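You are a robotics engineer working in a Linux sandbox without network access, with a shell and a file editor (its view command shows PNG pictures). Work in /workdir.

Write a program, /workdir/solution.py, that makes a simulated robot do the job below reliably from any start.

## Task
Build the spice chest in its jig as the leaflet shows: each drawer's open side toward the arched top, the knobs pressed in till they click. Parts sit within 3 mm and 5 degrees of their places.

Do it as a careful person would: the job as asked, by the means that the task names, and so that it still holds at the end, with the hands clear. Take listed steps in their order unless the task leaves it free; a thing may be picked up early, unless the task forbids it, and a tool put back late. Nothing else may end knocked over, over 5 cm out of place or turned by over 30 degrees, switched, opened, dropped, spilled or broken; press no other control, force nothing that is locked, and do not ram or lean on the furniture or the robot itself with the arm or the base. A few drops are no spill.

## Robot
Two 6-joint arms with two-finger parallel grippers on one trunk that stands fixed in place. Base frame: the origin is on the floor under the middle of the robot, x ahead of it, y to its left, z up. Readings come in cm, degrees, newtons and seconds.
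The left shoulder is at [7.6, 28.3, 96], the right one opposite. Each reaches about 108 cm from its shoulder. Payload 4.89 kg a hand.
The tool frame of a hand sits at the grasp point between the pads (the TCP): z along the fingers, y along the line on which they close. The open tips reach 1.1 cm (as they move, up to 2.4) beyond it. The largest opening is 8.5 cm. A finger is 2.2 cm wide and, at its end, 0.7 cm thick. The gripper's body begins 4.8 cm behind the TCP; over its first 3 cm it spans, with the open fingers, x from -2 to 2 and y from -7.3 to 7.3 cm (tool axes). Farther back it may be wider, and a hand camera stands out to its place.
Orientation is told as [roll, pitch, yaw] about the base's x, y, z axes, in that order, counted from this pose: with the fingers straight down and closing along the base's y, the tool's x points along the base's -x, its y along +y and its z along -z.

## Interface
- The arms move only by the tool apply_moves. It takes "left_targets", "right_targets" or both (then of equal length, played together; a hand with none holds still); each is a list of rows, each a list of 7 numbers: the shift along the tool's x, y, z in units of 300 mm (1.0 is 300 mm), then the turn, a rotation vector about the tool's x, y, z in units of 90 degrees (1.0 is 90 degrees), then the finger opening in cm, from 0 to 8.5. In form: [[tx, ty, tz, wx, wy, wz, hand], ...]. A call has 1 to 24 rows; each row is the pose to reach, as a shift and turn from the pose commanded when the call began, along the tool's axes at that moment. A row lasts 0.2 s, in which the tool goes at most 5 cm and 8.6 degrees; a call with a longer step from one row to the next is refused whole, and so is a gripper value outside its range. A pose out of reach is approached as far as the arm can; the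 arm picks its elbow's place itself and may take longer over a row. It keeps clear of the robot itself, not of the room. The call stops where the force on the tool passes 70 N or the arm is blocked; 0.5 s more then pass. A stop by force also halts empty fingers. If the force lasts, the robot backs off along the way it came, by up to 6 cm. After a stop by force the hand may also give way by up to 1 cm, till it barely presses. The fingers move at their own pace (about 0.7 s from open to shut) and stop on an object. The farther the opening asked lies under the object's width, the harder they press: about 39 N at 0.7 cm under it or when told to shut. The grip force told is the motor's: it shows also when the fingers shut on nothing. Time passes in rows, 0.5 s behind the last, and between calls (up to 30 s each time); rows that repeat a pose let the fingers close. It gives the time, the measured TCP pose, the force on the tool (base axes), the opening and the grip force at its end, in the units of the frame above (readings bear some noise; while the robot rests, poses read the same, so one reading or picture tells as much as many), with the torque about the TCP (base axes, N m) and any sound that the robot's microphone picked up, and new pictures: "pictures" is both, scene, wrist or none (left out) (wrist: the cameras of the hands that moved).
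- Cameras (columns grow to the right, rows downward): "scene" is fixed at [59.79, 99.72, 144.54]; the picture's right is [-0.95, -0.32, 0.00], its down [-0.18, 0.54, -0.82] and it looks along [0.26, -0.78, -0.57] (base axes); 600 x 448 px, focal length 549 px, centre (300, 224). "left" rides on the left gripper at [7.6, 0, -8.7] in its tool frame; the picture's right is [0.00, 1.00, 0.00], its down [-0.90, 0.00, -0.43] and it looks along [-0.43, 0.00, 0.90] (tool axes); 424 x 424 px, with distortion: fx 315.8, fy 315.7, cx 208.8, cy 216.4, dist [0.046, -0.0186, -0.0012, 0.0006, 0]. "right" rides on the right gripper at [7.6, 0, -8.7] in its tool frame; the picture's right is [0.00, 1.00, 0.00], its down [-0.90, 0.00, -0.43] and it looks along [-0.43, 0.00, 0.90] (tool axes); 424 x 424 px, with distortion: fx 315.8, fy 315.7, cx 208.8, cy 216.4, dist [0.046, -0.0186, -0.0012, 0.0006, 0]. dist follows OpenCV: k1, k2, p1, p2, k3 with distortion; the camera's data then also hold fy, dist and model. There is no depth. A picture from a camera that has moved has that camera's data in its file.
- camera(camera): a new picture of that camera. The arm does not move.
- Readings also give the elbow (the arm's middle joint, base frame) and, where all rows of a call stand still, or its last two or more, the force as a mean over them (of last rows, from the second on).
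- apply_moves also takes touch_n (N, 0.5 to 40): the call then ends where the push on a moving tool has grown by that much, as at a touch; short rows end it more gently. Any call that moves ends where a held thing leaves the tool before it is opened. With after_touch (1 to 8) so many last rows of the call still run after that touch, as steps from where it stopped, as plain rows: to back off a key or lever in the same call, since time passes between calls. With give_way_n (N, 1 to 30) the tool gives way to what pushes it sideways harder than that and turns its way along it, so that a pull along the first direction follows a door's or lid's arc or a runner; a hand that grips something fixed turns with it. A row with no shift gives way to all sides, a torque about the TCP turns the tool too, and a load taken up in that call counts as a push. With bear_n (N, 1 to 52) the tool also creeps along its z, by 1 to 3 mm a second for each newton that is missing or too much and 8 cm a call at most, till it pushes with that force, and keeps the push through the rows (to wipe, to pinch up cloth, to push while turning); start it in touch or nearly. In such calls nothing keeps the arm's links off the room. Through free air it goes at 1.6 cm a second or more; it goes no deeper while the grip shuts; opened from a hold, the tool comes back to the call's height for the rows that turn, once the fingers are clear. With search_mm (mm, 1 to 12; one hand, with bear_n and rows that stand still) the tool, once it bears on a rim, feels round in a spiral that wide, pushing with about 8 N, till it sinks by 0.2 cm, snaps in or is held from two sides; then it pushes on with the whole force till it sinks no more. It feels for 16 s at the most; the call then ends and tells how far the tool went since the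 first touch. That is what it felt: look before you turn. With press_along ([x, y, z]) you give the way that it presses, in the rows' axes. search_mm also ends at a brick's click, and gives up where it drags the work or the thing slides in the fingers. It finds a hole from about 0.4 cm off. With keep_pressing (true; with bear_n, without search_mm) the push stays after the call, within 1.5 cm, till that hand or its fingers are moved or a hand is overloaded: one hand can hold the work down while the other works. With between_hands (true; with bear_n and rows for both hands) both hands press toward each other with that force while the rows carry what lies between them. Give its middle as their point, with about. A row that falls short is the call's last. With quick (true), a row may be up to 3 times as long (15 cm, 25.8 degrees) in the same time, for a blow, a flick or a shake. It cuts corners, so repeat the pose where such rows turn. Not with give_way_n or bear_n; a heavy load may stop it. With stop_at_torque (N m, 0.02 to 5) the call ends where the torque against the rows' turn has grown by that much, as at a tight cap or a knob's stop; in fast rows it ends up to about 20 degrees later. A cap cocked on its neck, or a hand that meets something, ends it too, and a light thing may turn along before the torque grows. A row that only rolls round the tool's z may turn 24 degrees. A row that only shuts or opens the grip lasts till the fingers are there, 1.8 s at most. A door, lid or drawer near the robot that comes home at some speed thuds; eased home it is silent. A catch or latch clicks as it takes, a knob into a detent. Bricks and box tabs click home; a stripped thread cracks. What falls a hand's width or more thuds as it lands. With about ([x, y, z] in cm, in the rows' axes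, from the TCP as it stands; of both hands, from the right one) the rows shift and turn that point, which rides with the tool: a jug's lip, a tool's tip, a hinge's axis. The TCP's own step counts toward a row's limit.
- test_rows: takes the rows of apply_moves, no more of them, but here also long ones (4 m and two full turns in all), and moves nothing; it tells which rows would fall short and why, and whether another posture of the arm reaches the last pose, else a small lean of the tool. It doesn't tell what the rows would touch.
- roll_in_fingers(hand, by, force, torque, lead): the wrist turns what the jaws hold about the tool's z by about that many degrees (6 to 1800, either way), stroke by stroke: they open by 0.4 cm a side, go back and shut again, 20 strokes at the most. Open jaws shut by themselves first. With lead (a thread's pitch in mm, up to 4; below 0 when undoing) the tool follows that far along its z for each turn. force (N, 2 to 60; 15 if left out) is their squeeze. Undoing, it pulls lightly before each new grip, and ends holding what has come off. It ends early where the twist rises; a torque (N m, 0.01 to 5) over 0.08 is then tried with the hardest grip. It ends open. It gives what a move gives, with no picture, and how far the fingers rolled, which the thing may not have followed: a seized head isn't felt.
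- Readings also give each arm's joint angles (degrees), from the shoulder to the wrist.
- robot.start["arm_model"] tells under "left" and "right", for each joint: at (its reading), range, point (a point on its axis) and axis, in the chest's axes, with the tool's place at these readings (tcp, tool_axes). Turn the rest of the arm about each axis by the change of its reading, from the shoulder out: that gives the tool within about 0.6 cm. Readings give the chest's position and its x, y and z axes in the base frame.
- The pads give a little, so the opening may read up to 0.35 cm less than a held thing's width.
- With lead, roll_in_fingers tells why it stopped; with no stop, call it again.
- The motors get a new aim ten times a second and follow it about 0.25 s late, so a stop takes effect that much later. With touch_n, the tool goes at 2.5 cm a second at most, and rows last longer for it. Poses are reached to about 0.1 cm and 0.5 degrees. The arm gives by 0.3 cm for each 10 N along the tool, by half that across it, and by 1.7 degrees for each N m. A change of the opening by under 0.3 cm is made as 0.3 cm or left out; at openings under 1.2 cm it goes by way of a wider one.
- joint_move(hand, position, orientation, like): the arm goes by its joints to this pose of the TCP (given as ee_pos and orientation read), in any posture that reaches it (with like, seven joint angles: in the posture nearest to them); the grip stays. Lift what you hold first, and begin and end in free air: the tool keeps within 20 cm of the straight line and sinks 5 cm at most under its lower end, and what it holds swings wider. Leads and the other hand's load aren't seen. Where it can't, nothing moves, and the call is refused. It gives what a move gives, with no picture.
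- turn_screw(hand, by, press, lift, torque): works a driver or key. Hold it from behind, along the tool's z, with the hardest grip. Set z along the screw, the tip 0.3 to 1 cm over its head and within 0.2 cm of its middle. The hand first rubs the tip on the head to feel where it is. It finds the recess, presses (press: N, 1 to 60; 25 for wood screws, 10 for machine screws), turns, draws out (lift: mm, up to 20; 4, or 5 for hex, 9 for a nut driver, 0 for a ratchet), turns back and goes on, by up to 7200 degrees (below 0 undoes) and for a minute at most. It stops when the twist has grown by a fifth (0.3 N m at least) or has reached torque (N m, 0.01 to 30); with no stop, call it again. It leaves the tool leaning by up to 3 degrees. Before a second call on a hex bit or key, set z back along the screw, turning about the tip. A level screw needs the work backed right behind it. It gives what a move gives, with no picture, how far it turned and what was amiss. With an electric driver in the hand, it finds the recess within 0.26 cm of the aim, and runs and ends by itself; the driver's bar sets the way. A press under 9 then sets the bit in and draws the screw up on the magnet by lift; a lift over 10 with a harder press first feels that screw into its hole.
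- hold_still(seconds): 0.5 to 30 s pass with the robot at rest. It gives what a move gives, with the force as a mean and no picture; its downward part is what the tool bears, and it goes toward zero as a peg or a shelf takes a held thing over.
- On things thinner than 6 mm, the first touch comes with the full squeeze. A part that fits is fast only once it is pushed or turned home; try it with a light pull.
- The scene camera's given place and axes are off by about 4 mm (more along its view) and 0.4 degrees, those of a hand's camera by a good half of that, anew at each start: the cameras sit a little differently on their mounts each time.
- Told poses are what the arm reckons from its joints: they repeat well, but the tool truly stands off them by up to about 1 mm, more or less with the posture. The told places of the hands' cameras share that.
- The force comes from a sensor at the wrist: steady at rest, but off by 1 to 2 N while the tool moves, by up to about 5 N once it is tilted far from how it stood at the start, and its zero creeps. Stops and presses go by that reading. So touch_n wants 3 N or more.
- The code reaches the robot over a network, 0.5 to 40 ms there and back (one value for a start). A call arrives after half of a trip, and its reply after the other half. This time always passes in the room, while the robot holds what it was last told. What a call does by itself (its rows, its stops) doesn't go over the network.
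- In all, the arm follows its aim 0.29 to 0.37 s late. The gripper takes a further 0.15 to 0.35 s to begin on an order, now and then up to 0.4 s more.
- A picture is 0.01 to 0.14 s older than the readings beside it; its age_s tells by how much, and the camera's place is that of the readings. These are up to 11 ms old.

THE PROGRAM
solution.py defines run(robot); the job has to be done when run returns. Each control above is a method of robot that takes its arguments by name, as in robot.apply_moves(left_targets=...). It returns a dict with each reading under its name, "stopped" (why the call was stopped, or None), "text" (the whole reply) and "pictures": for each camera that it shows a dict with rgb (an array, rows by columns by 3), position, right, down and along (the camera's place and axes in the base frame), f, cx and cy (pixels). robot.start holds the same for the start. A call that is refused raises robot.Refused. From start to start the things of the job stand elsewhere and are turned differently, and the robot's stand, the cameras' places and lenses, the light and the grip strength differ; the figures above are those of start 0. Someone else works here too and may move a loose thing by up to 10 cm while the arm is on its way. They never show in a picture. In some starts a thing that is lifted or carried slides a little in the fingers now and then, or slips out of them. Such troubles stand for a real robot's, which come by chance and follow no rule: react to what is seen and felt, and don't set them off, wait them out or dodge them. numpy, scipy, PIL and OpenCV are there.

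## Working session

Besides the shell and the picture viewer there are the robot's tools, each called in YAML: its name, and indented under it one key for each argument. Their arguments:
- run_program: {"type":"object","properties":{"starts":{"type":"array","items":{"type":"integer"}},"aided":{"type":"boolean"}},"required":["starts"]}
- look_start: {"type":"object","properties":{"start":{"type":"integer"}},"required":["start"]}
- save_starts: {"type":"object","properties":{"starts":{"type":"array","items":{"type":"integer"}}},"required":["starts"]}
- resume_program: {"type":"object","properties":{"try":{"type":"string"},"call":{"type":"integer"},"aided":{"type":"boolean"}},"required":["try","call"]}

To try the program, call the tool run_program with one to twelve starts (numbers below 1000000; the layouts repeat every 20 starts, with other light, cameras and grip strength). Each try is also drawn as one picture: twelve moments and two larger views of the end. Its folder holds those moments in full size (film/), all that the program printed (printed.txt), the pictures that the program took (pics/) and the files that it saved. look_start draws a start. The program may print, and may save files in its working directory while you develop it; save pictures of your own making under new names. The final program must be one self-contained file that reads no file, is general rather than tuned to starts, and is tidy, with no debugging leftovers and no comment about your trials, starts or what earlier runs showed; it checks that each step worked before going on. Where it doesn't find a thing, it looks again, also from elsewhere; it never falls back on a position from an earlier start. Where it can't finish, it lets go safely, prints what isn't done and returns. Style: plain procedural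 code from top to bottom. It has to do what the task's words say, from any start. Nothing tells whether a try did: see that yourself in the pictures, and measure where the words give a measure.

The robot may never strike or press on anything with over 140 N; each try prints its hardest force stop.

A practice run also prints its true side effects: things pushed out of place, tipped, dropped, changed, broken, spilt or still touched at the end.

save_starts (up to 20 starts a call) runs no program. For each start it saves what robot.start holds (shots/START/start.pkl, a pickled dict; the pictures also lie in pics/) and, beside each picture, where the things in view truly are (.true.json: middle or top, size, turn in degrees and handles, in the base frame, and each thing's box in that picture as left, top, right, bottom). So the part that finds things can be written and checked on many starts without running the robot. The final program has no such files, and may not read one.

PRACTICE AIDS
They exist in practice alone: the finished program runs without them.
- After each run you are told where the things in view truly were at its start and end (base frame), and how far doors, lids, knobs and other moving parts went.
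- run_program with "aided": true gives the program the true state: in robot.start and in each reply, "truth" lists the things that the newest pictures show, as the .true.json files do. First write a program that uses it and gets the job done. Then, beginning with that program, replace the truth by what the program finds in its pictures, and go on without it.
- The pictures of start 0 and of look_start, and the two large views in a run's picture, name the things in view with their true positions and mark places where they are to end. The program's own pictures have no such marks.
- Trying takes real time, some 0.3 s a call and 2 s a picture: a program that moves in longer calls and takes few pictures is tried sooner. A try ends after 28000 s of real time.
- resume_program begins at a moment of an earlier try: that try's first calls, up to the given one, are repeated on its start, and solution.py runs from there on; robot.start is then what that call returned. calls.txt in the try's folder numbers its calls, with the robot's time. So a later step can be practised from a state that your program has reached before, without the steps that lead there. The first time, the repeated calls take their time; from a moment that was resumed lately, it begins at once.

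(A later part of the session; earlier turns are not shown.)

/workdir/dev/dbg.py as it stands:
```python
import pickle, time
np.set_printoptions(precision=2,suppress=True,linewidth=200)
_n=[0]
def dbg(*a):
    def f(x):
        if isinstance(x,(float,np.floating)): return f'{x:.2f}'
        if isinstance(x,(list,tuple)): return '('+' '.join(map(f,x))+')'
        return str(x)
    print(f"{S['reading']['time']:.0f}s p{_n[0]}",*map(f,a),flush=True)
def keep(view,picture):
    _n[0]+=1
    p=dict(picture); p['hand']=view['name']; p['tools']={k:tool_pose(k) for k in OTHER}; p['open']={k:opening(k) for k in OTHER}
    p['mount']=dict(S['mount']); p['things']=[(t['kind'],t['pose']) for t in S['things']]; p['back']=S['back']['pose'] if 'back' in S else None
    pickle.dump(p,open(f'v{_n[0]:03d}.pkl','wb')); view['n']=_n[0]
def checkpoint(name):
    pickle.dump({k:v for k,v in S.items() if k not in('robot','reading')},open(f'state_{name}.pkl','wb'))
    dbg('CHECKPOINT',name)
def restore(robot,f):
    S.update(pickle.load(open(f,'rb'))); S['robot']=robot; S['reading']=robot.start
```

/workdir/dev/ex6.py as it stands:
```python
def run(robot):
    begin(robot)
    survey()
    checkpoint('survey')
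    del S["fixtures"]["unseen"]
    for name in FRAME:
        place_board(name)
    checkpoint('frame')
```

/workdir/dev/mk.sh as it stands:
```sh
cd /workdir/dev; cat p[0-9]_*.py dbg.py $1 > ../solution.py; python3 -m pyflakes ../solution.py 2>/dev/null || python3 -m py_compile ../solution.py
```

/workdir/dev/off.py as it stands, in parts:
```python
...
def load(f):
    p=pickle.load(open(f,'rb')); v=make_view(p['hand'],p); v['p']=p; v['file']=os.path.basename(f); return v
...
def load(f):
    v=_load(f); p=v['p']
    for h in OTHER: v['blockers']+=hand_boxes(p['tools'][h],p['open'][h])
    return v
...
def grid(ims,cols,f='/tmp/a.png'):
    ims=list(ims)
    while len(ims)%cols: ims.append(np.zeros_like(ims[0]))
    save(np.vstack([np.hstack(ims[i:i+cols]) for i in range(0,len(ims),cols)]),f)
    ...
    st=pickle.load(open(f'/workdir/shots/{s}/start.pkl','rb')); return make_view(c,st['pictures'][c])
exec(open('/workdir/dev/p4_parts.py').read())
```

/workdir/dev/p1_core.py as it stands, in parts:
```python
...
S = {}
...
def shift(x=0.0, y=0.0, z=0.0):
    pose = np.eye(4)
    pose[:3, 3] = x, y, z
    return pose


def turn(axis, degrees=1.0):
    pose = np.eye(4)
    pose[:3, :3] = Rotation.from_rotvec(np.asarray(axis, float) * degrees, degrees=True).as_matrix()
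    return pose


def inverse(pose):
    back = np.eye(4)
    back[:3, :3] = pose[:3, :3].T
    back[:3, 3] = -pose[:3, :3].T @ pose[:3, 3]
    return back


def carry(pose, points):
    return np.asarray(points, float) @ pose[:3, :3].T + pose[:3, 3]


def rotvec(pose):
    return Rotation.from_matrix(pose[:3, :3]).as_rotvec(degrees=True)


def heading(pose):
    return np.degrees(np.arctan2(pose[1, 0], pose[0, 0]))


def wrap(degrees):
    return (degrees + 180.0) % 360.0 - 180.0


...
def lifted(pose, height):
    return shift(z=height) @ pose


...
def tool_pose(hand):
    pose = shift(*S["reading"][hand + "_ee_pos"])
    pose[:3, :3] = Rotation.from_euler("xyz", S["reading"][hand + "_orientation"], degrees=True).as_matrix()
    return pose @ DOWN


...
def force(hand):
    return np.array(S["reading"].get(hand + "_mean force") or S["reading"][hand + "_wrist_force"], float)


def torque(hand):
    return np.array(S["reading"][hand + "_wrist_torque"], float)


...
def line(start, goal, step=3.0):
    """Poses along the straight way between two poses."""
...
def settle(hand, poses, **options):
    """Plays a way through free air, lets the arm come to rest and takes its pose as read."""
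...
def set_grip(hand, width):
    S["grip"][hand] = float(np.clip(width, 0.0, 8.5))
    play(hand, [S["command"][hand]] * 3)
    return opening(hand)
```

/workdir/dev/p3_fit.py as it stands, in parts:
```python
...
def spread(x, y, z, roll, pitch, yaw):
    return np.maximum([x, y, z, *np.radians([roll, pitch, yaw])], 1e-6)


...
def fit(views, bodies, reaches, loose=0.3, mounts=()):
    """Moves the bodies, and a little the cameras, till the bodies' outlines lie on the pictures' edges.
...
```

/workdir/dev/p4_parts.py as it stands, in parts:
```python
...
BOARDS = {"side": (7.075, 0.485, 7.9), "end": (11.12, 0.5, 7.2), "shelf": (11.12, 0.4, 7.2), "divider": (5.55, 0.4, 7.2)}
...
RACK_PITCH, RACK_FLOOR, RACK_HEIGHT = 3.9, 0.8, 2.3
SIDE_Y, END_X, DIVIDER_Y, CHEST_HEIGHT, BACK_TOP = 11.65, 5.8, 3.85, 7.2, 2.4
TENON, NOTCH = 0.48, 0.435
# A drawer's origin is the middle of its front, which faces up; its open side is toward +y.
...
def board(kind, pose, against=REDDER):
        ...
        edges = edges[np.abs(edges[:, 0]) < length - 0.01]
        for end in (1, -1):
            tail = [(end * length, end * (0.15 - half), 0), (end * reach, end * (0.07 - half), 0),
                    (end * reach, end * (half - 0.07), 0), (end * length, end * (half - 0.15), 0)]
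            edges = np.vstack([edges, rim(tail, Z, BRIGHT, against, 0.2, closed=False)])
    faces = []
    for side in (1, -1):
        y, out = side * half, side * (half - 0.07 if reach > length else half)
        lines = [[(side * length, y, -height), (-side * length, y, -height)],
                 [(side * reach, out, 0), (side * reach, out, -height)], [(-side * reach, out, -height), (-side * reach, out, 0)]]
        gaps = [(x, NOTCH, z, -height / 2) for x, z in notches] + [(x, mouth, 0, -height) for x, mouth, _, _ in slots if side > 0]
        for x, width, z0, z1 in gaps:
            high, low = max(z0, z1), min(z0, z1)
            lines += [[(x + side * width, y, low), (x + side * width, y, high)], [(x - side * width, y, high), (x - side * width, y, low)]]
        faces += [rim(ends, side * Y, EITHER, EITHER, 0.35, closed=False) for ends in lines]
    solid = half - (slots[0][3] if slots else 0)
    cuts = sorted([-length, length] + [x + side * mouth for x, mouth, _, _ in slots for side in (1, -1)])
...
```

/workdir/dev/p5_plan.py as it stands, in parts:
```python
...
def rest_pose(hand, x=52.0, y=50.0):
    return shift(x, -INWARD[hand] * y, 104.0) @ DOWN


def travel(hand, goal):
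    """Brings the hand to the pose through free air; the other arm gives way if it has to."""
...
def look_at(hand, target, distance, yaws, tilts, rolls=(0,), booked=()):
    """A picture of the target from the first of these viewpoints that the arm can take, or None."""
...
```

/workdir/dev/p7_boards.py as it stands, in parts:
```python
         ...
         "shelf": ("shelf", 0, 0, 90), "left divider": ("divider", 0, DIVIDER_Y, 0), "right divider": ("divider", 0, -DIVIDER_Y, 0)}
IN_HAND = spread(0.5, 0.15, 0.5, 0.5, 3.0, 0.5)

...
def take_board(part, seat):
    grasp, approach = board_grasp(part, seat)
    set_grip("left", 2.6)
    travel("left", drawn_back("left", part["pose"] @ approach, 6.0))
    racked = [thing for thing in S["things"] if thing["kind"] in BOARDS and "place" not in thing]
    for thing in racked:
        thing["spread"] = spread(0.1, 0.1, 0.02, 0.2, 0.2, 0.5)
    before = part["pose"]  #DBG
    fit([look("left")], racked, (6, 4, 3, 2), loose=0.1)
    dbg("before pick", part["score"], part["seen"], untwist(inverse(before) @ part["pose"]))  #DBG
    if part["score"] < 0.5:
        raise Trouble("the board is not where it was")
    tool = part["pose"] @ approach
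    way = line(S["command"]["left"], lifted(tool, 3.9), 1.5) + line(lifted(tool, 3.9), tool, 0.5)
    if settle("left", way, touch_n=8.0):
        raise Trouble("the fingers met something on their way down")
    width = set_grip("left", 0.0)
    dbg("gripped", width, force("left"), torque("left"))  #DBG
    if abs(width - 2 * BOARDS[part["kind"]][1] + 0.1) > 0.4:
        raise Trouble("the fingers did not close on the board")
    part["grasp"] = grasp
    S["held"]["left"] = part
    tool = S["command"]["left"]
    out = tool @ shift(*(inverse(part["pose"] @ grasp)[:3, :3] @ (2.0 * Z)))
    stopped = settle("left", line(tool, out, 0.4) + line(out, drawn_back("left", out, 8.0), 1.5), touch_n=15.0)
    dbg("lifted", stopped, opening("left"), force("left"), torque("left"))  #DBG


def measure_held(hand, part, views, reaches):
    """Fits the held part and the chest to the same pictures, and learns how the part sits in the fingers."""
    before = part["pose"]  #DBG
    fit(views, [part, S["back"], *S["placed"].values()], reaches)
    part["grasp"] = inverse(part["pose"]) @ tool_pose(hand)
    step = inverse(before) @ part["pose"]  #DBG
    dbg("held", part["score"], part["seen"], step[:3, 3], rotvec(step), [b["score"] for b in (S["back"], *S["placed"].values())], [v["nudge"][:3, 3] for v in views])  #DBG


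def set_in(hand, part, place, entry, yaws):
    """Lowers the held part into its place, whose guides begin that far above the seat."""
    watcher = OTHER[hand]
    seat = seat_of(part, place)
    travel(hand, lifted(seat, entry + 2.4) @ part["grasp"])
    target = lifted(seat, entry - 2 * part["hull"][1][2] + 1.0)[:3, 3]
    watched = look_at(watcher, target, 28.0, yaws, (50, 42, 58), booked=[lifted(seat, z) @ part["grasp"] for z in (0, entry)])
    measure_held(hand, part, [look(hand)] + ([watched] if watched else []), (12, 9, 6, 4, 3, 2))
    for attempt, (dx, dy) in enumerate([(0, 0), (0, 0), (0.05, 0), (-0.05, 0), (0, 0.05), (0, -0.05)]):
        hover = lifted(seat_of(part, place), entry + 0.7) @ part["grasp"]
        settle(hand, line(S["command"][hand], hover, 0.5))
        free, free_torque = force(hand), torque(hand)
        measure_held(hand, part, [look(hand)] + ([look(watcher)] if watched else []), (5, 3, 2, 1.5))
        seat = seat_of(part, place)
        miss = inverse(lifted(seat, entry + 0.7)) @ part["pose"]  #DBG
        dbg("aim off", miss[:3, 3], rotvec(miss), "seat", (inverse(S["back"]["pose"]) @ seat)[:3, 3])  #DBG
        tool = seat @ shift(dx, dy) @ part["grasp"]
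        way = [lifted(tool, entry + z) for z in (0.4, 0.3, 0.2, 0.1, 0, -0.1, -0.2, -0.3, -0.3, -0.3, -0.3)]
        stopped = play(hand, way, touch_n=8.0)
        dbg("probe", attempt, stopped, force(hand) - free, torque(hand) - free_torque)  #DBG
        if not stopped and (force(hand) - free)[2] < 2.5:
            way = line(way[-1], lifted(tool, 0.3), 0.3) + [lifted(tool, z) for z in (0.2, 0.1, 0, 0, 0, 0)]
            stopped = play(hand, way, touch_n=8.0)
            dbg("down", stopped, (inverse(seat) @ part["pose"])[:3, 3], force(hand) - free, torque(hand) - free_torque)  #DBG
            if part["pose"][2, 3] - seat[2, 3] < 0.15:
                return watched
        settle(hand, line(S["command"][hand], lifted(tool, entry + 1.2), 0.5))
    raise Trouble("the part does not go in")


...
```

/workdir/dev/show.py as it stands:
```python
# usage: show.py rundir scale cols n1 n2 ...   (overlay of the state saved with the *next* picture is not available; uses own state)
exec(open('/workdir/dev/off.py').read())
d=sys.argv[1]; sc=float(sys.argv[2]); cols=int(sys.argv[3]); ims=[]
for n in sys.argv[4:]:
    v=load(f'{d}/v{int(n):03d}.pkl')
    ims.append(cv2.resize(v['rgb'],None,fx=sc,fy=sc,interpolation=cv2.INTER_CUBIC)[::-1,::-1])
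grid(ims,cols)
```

View /tmp/a.png

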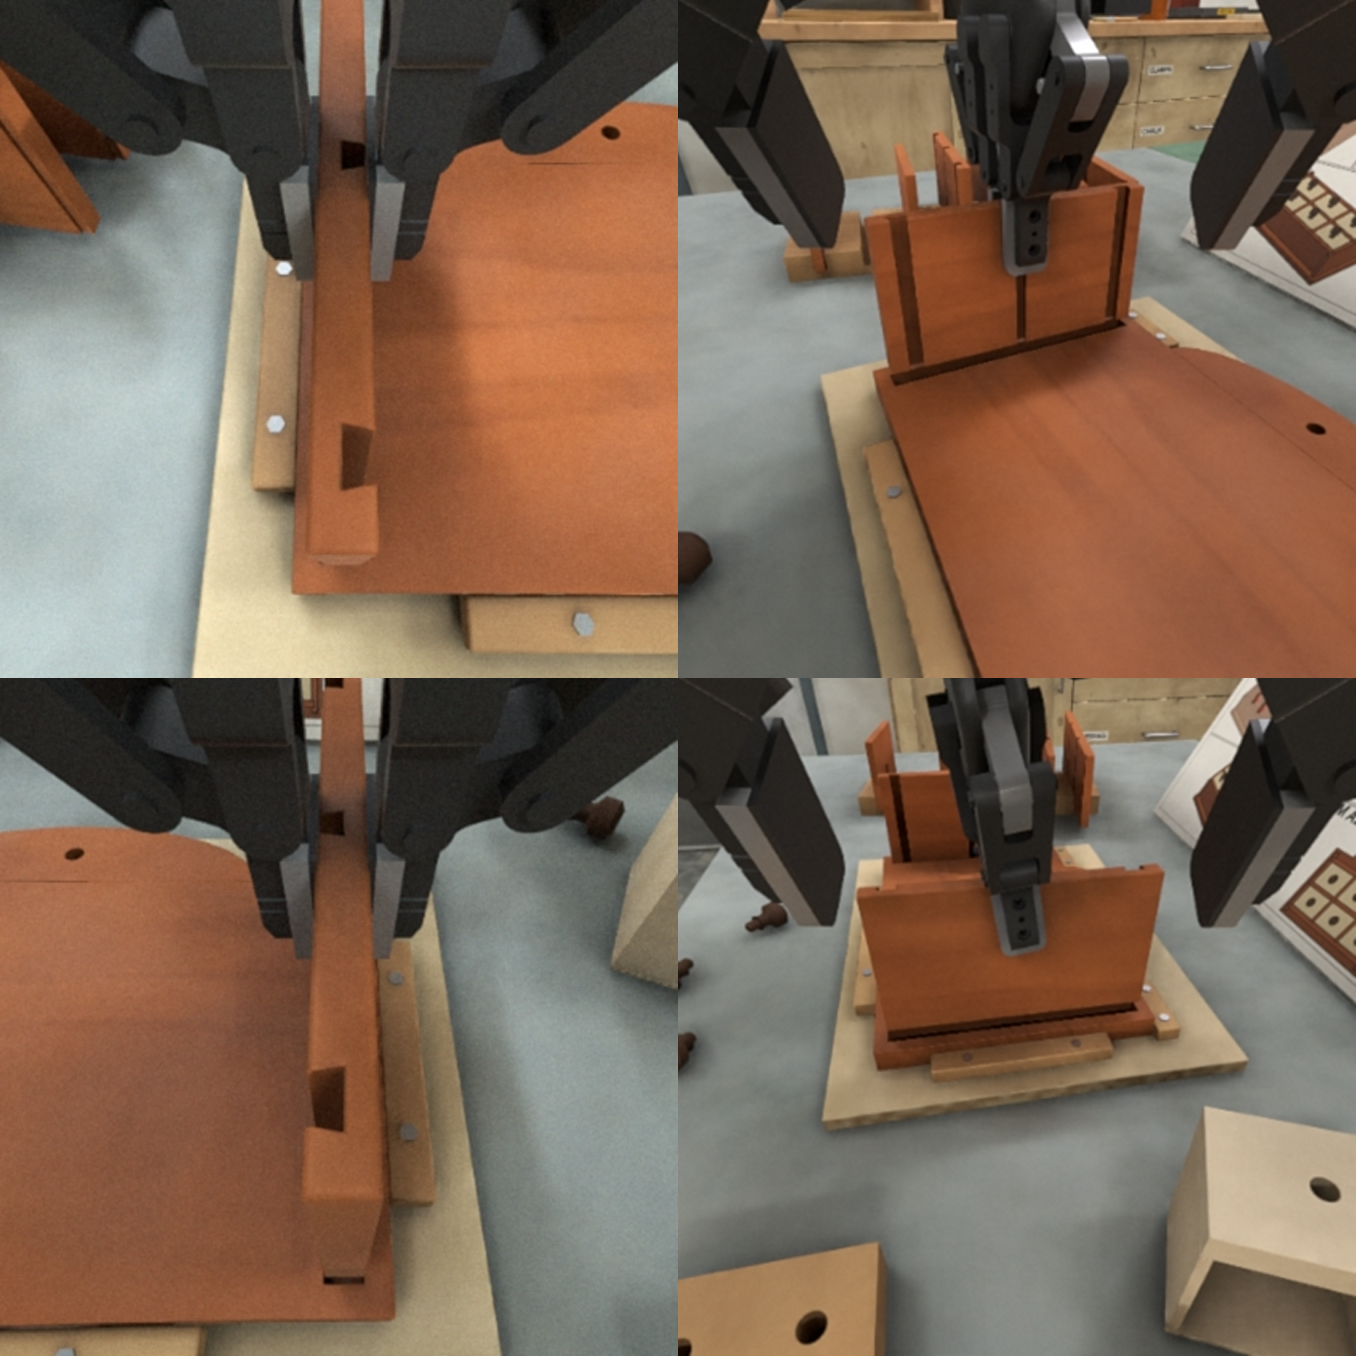

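```bash
cd /workdir; sed -n 30,42p runs/007_start13/calls.txt | cut -c1-160; ls runs/007_start13/*.pkl | grep state
cat > dev/ex7.py <<'E'
def run(robot):
    restore(robot,'/workdir/runs/007_start13/state_survey.pkl')
    del S["fixtures"]["unseen"]
    for i in (1,0,4,5):
        part=S['things'][i]; home=part['pose']
        take_board(part, home)
        up=S['command']['left']
        L,h,H=BOARDS[part['kind']]
        show=shift(72,5,104)@turn(Z,60 if abs(wrap(heading(home)-60))<90 else -120)
        travel('left',show@part['grasp'])
        end=np.sign(-show[1,0])
        corner=carry(show,(end*L,0,-H))
        for yaw,tilt,d in ((60,85,17),(10,88,17),(110,88,17),(30,100,17)):
            v=look_at('right',corner,d,(yaw,),(tilt,tilt-10),booked=[S['command']['left']])
            dbg(part['kind'],yaw,v is not None)
        travel('right',rest_pose('right'))
        travel('left',up)
        t=home@part['grasp']
        settle('left',line(up,lifted(t,2.2),1.5)); 
        dbg(settle('left',line(lifted(t,2.2),t,.3),touch_n=8))
        set_grip('left',2.6); S['held']['left']=None; part['pose']=home
        settle('left',line(t,lifted(t,6),1.5))
E
sh dev/mk.sh ex7.py
```

```text
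30 63.2 s apply_moves
31 67.0 s apply_moves
32 67.1 s camera
33 70.7 s apply_moves
34 72.3 s apply_moves
35 77.6 s apply_moves
36 82.1 s apply_moves
37 87.5 s apply_moves
38 87.6 s camera
39 87.6 s camera
40 89.6 s apply_moves
41 89.6 s camera
42 89.6 s camera
runs/007_start13/state_survey.pkl
```

```bash
cd /workdir; sed -n 24,31p runs/007_start13/calls.txt | cut -c1-160
```

```text
24 46.6 s camera
25 52.4 s apply_moves
26 56.5 s apply_moves
27 56.5 s camera
28 60.4 s apply_moves
29 60.4 s camera
30 63.2 s apply_moves
31 67.0 s apply_moves
```

resume_program:
  try: "runs/007_start13"
  call: 29

```text
start 13: the program ran to its end; ended at 293 s after 89 calls; force stops 0; side effects: none; picture: runs/008_start13/film.png
truly, at the start (base frame, cm): divider middle [77.1, 41.4, 78.4], turned -99.0 degrees; side board middle [80.9, 40.8, 78.7], turned -99.0 degrees; divider middle [84.8, 40.2, 78.4], turned 81.0 degrees; side board middle [88.6, 39.6, 78.7], turned 81.0 degrees; end board middle [92.5, 39.0, 78.4], turned -99.0 degrees; notched shelf board middle [96.3, 38.4, 78.4], turned -99.0 degrees; end board middle [100.2, 37.8, 78.4], turned 81.0 degrees; spice drawer middle [91.8, -20.6, 77.6], turned 155.0 degrees; spice drawer middle [95.7, -28.9, 77.6], turned 179.0 degrees; spice drawer middle [87.4, -33.0, 77.6], turned 91.0 degrees; spice drawer middle [104.9, -31.6, 77.6], turned -121.0 degrees; spice drawer middle [73.9, -42.7, 77.6], turned 64.0 degrees; spice drawer middle [88.0, -44.7, 77.6], turned -5.0 degrees; turned knob middle [68.0, 11.2, 75.0], turned -131.0 degrees; turned knob middle [62.7, -11.6, 75.6], turned -107.0 degrees; turned knob middle [99.2, -18.2, 75.0], turned 56.0 degrees
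truly, at the end (base frame, cm): divider middle [77.1, 41.4, 78.4], turned -99.0 degrees; side board middle [80.9, 40.9, 78.7], turned -99.0 degrees; divider middle [84.8, 40.2, 78.4], turned 81.0 degrees; side board middle [88.6, 39.6, 78.7], turned 81.0 degrees; end board middle [92.5, 39.1, 78.4], turned -99.0 degrees; notched shelf board middle [96.3, 38.4, 78.4], turned -99.0 degrees; end board middle [100.2, 37.8, 78.4], turned 81.0 degrees; spice drawer middle [91.8, -20.6, 77.6], turned 155.0 degrees; spice drawer middle [95.7, -28.9, 77.6], turned 179.0 degrees; spice drawer middle [87.4, -33.0, 77.6], turned 91.0 degrees; spice drawer middle [104.9, -31.6, 77.6], turned -121.0 degrees; spice drawer middle [73.9, -42.7, 77.6], turned 64.0 degrees; spice drawer middle [88.0, -44.7, 77.6], turned -5.0 degrees; turned knob middle [68.0, 11.2, 75.0], turned -131.0 degrees; turned knob middle [62.7, -11.6, 75.6], turned -107.0 degrees; turned knob middle [99.2, -18.2, 75.0], turned 56.0 degrees
60s p0 grasp side tilt 0 offset 0 depth 1.00 flip 0 lean 0
66s p1 before pick 0.92 145.00 [0.02 0.05 0.01 0.   0.   0.  ]
72s p1 gripped 1.00 [-0.5   0.59  0.31] [-0.07 -0.06 -0.02]
77s p1 lifted None 1.00 [-0.77  0.06 -0.41] [-0.02 -0.1  -0.02]
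85s p2 side 60 True
88s p3 side 10 True
100s p4 side 110 True
105s p5 side 30 True
118s p5 None
122s p5 grasp divider tilt 0 offset -2.85 depth 0.30 flip 0 lean 0
130s p6 before pick 0.90 98.00 [ 0.01  0.07 -0.   -0.   -0.    0.  ]
135s p6 gripped 0.81 [-0.55 -0.08  0.31] [-0.01 -0.07 -0.01]
141s p6 lifted None 0.81 [-0.84  0.15 -0.57] [-0.05 -0.13 -0.02]
148s p7 divider 60 True
151s p8 divider 10 True
151s p8 divider 110 False
154s p9 divider 30 True
167s p9 None
171s p9 grasp end tilt 0 offset 0 depth 0.30 flip 0 lean 0
179s p10 before pick 0.95 186.00 [ 0.01 -0.01  0.01  0.    0.    0.  ]
185s p10 gripped 1.00 [-0.93 -0.08  0.65] [ 0.01 -0.15 -0.01]
190s p10 lifted None 1.00 [-0.7   0.31 -0.68] [-0.09 -0.07 -0.02]
198s p11 end 60 True
201s p12 end 10 True
209s p13 end 110 True
214s p14 end 30 True
227s p14 None
231s p14 grasp shelf tilt -16 offset 0 depth 0.30 flip 0 lean 0
239s p15 before pick 0.96 166.00 [-0.05  0.11  0.01  0.   -0.   -0.  ]
244s p15 gripped 0.81 [ 0.24 -0.1   0.51] [-0.03 -0.03 -0.03]
250s p15 lifted None 0.81 [ 0.03 -0.12 -0.07] [-0.01 -0.02 -0.04]
258s p16 shelf 60 True
261s p17 shelf 10 True
271s p18 shelf 110 True
276s p19 shelf 30 True
289s p19 None
```

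```bash
cd /workdir; python3 dev/show.py runs/008_start13 1.1 4 2 3 4 5 7 8 9 11 12 13 16 17
```

```text
(no output)
```

View /tmp/a.png

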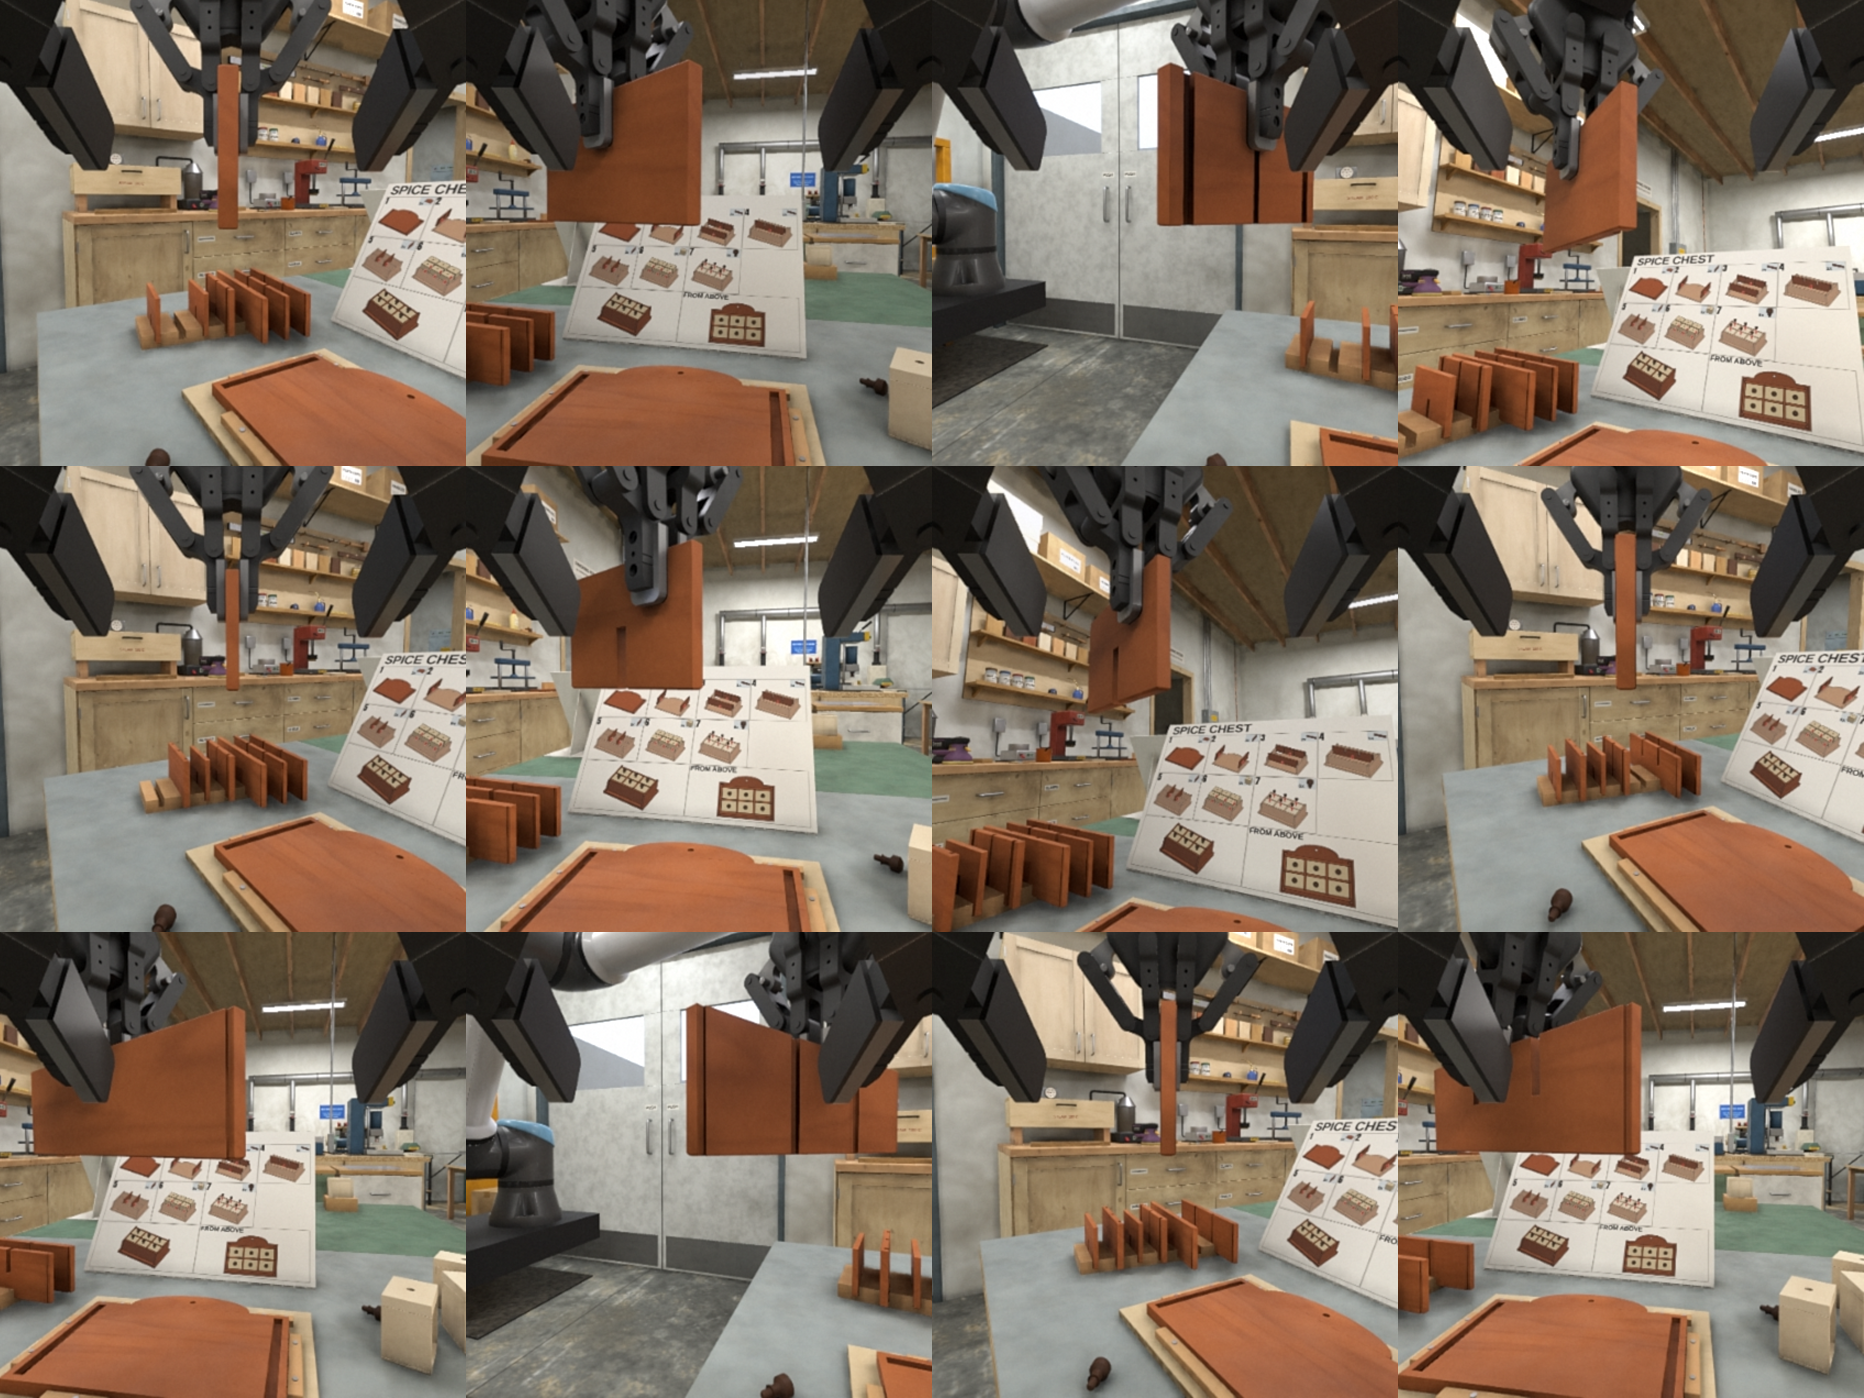

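```bash
cd /workdir; cat > /tmp/t.py <<'E'
exec(open('/workdir/dev/off.py').read())
ims=[]
for n in (2,3,4,5,7,8,9,11,12,13,16,17):
    v=load(f'runs/008_start13/v{n:03d}.pkl'); im=v['rgb'][::-1,::-1]
    ims.append(cv2.resize(im[180:224,186:234],None,fx=8,fy=8,interpolation=cv2.INTER_CUBIC)*1.3)
grid(ims,4)
E
python3 /tmp/t.py
```

```text
(no output)
```

View /tmp/a.png

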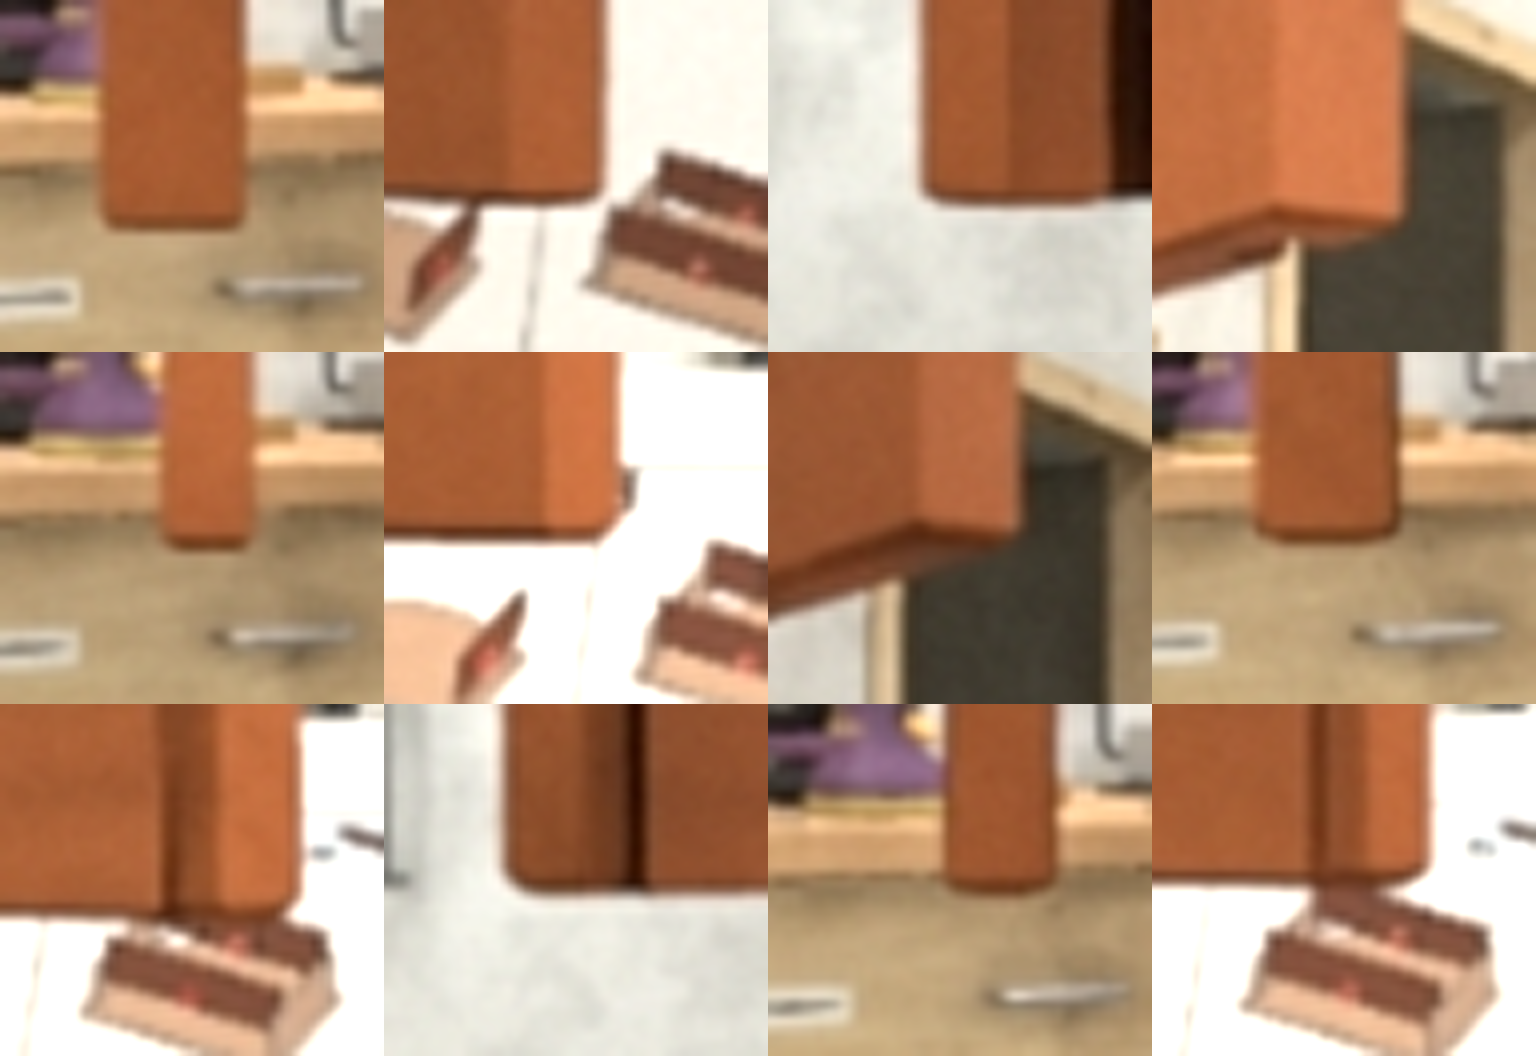

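```bash
cd /workdir/dev; python3 - <<'E'
s=open('p4_parts.py').read()
s=s.replace('''lines = [[(side * length, y, -height), (-side * length, y, -height)],''','''lines = [[(side * length, y, BEVEL - height), (-side * length, y, BEVEL - height)],''')
s=s.replace('TENON, NOTCH = 0.48, 0.435','TENON, NOTCH, BEVEL = 0.48, 0.435, 0.1')
s=s.replace('11.65, 5.8, 3.85, 7.2, 2.4','11.65, 5.8, 3.85, 7.2, 2.33')
open('p4_parts.py','w').write(s)
s=open('p7_boards.py').read()
s=s.replace('IN_HAND = spread(0.5, 0.15, 0.5, 0.5, 3.0, 0.5)','IN_HAND = spread(0.5, 0.15, 0.5, 0.1, 3.0, 0.2)')
s=s.replace('''    before = part["pose"]  #DBG
    fit(views, [part, S["back"]''','''    closing = part["grasp"][:3, 1]
    square = turn(np.degrees(np.cross(closing, np.round(closing))))
    part["grasp"][:3, :3] = square[:3, :3] @ part["grasp"][:3, :3]
    part["pose"] = tool_pose(hand) @ inverse(part["grasp"])
    before = part["pose"]  #DBG
    fit(views, [part, S["back"]''')
s=s.replace('''        dbg("probe", attempt, stopped, force(hand) - free, torque(hand) - free_torque)  #DBG''','''        miss = inverse(lifted(seat, entry - 0.3)) @ part["pose"]  #DBG
        dbg("probe", attempt, stopped, force(hand) - free, torque(hand) - free_torque, miss[:3, 3], rotvec(miss))  #DBG''')
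s=s.replace('''    dbg("held", part["score"], part["seen"], step[:3, 3], rotvec(step), [b["score"] for b in (S["back"], *S["placed"].values())], [v["nudge"][:3, 3] for v in views])  #DBG''','''    dbg("held", part["score"], part["seen"], step[:3, 3], rotvec(step), [b["score"] for b in (S["back"], *S["placed"].values())])  #DBG''')
open('p7_boards.py','w').write(s)
s=open('dbg.py').read()
s=s.replace("""    print(f"{S['reading']['time']:.0f}s p{_n[0]}",*map(f,a),flush=True)""","""    print(f"{S['reading']['time']:.0f}s p{_n[0]}",*map(f,a),flush=True,file=_log)""")
s=s.replace("_n=[0]","_n=[0]\n_log=open('log.txt','w')")
open('dbg.py','w').write(s)
E
sh mk.sh ex6.py
```

```text
(no output)
```

run_program:
  starts: [13]

```text
start 13: the program crashed; ended at 148 s after 74 calls; force stops 0; side effects: none; picture: runs/009_start13/film.png
truly, at the start (base frame, cm): divider middle [77.1, 41.4, 78.4], turned -99.0 degrees; side board middle [80.9, 40.8, 78.7], turned -99.0 degrees; divider middle [84.8, 40.2, 78.4], turned 81.0 degrees; side board middle [88.6, 39.6, 78.7], turned 81.0 degrees; end board middle [92.5, 39.0, 78.4], turned -99.0 degrees; notched shelf board middle [96.3, 38.4, 78.4], turned -99.0 degrees; end board middle [100.2, 37.8, 78.4], turned 81.0 degrees; spice drawer middle [91.8, -20.6, 77.6], turned 155.0 degrees; spice drawer middle [95.7, -28.9, 77.6], turned 179.0 degrees; spice drawer middle [87.4, -33.0, 77.6], turned 91.0 degrees; spice drawer middle [104.9, -31.6, 77.6], turned -121.0 degrees; spice drawer middle [73.9, -42.7, 77.6], turned 64.0 degrees; spice drawer middle [88.0, -44.7, 77.6], turned -5.0 degrees; turned knob middle [68.0, 11.2, 75.0], turned -131.0 degrees; turned knob middle [62.7, -11.6,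 75.6], turned -107.0 degrees; turned knob middle [99.2, -18.2, 75.0], turned 56.0 degrees
truly, at the end (base frame, cm): divider middle [77.0, 41.4, 78.4], turned -99.0 degrees; side board middle [85.0, 17.6, 79.5], turned 180.0 degrees; divider middle [84.7, 40.2, 78.4], turned 81.0 degrees; side board middle [85.0, -5.7, 79.5], turned 0.0 degrees; end board middle [92.4, 39.0, 78.4], turned -99.0 degrees; notched shelf board middle [96.3, 38.4, 78.4], turned -99.0 degrees; end board middle [100.1, 37.8, 78.4], turned 81.0 degrees; spice drawer middle [91.8, -20.6, 77.6], turned 155.0 degrees; spice drawer middle [87.4, -33.0, 77.6], turned 91.0 degrees; spice drawer middle [73.9, -42.7, 77.6], turned 64.0 degrees; spice drawer middle [88.0, -44.7, 77.6], turned -5.0 degrees; turned knob middle [68.0, 11.2, 75.0], turned -131.0 degrees; turned knob middle [62.7, -11.6, 75.6], turned -107.0 degrees; turned knob middle [99.2, -18.2, 75.0], turned 56.0 degrees; turned knob middle [63.5, 4.7, 75.0], turned 68.0 degrees; turned knob middle [63.2, -26.3, 74.8], turned 155.0 degrees
Traceback (most recent call last):
  File "solution.py", line 1030, in run
    place_board(name)
    ~~~~~~~~~~~^^^^^^
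  File "solution.py", line 992, in place_board
    take_board(part, seat_of(part, place))
    ~~~~~~~~~~^^^^^^^^^^^^^^^^^^^^^^^^^^^^
  File "solution.py", line 916, in take_board
    grasp, approach = board_grasp(part, seat)
                      ~~~~~~~~~~~^^^^^^^^^^^^
  File "solution.py", line 912, in board_grasp
    raise Trouble("no hold on the board suits both its ends of the way")
<run_path>.Trouble: no hold on the board suits both its ends of the way
```

```bash
cd /workdir; tail -n +10 runs/009_start13/log.txt
```

```text
60s p13 CHECKPOINT survey
60s p13 grasp side tilt 0 offset 0 depth 1.00 flip 180 lean 0
67s p14 before pick 0.99 145.00 [ 0.01 -0.1   0.01  0.   -0.   -0.  ]
72s p14 gripped 1.00 [ 0.58 -0.31  0.42] [-0.09 -0.2  -0.02]
78s p14 lifted None 1.00 [-0.67  0.56 -0.77] [-0.08 -0.08 -0.03]
88s p16 held 0.78 392.00 [ 0.09 -0.13 -0.06] [-0.03 -0.07 -0.04] (0.88)
90s p18 held 0.82 390.00 [-0.01  0.03  0.03] [0.03 0.04 0.08] (0.81)
90s p18 aim off [0.05 0.08 0.01] [-0.07  0.18 -0.17] seat [ 0.   11.66  7.2 ]
93s p18 probe 0 None [ 0.06  0.09 -0.1 ] [0.11 0.04 0.06] [-0.02  0.03  0.  ] [ 0.23 -0.22 -0.07]
95s p18 down None [-0.02 -0.   -0.  ] [-0.1  -0.11  0.27] [ 0.04 -0.02  0.03]
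99s p20 PLACED left side 0.82 [-0.02  0.02 -0.01] [ 0.2  -0.14 -0.1 ]
99s p20 grasp side tilt -8 offset 0 depth 1.00 flip 0 lean 0
104s p21 before pick 0.97 145.00 [-0.01 -0.02  0.01  0.    0.   -0.  ]
110s p21 gripped 1.00 [0.1  0.25 0.6 ] [-0.06 -0.14 -0.04]
115s p21 lifted None 1.00 [-0.4  -0.06 -0.07] [ 0.   -0.05 -0.03]
131s p23 held 0.75 289.00 [-0.04  0.11  0.04] [-0.01 -0.17  0.07] (0.94 0.92)
133s p25 held 0.87 284.00 [ 0.    0.04 -0.01] [ 0. -0. -0.] (0.93 0.94)
133s p25 aim off [-0.01  0.07  0.03] [-0.19 -0.08  0.12] seat [  0.   -11.67   7.2 ]
136s p25 probe 0 None [-0.86  0.53  4.77] [-0.02 -0.09  0.  ] [-0.02 -0.07  0.25] [ 0.11  0.02 -0.44]
139s p27 held 0.88 284.00 [ 0.   -0.03  0.01] [0.03 0.05 0.04] (0.97 0.92)
139s p27 aim off [ 0.01  0.03 -0.01] [-0.26 -0.13  0.25] seat [  0.   -11.67   7.2 ]
142s p27 probe 1 None [-0.22  0.5   0.58] [-0.04 -0.01  0.02] [-0.   -0.03  0.03] [ 0.43 -0.03  0.25]
144s p27 down None [ 0.01 -0.04  0.  ] [0.1  0.16 0.59] [-0.01  0.01  0.  ]
148s p29 PLACED right side 0.88 [ 0.    0.   -0.01] [ 0.5  -0.04  0.23]
```

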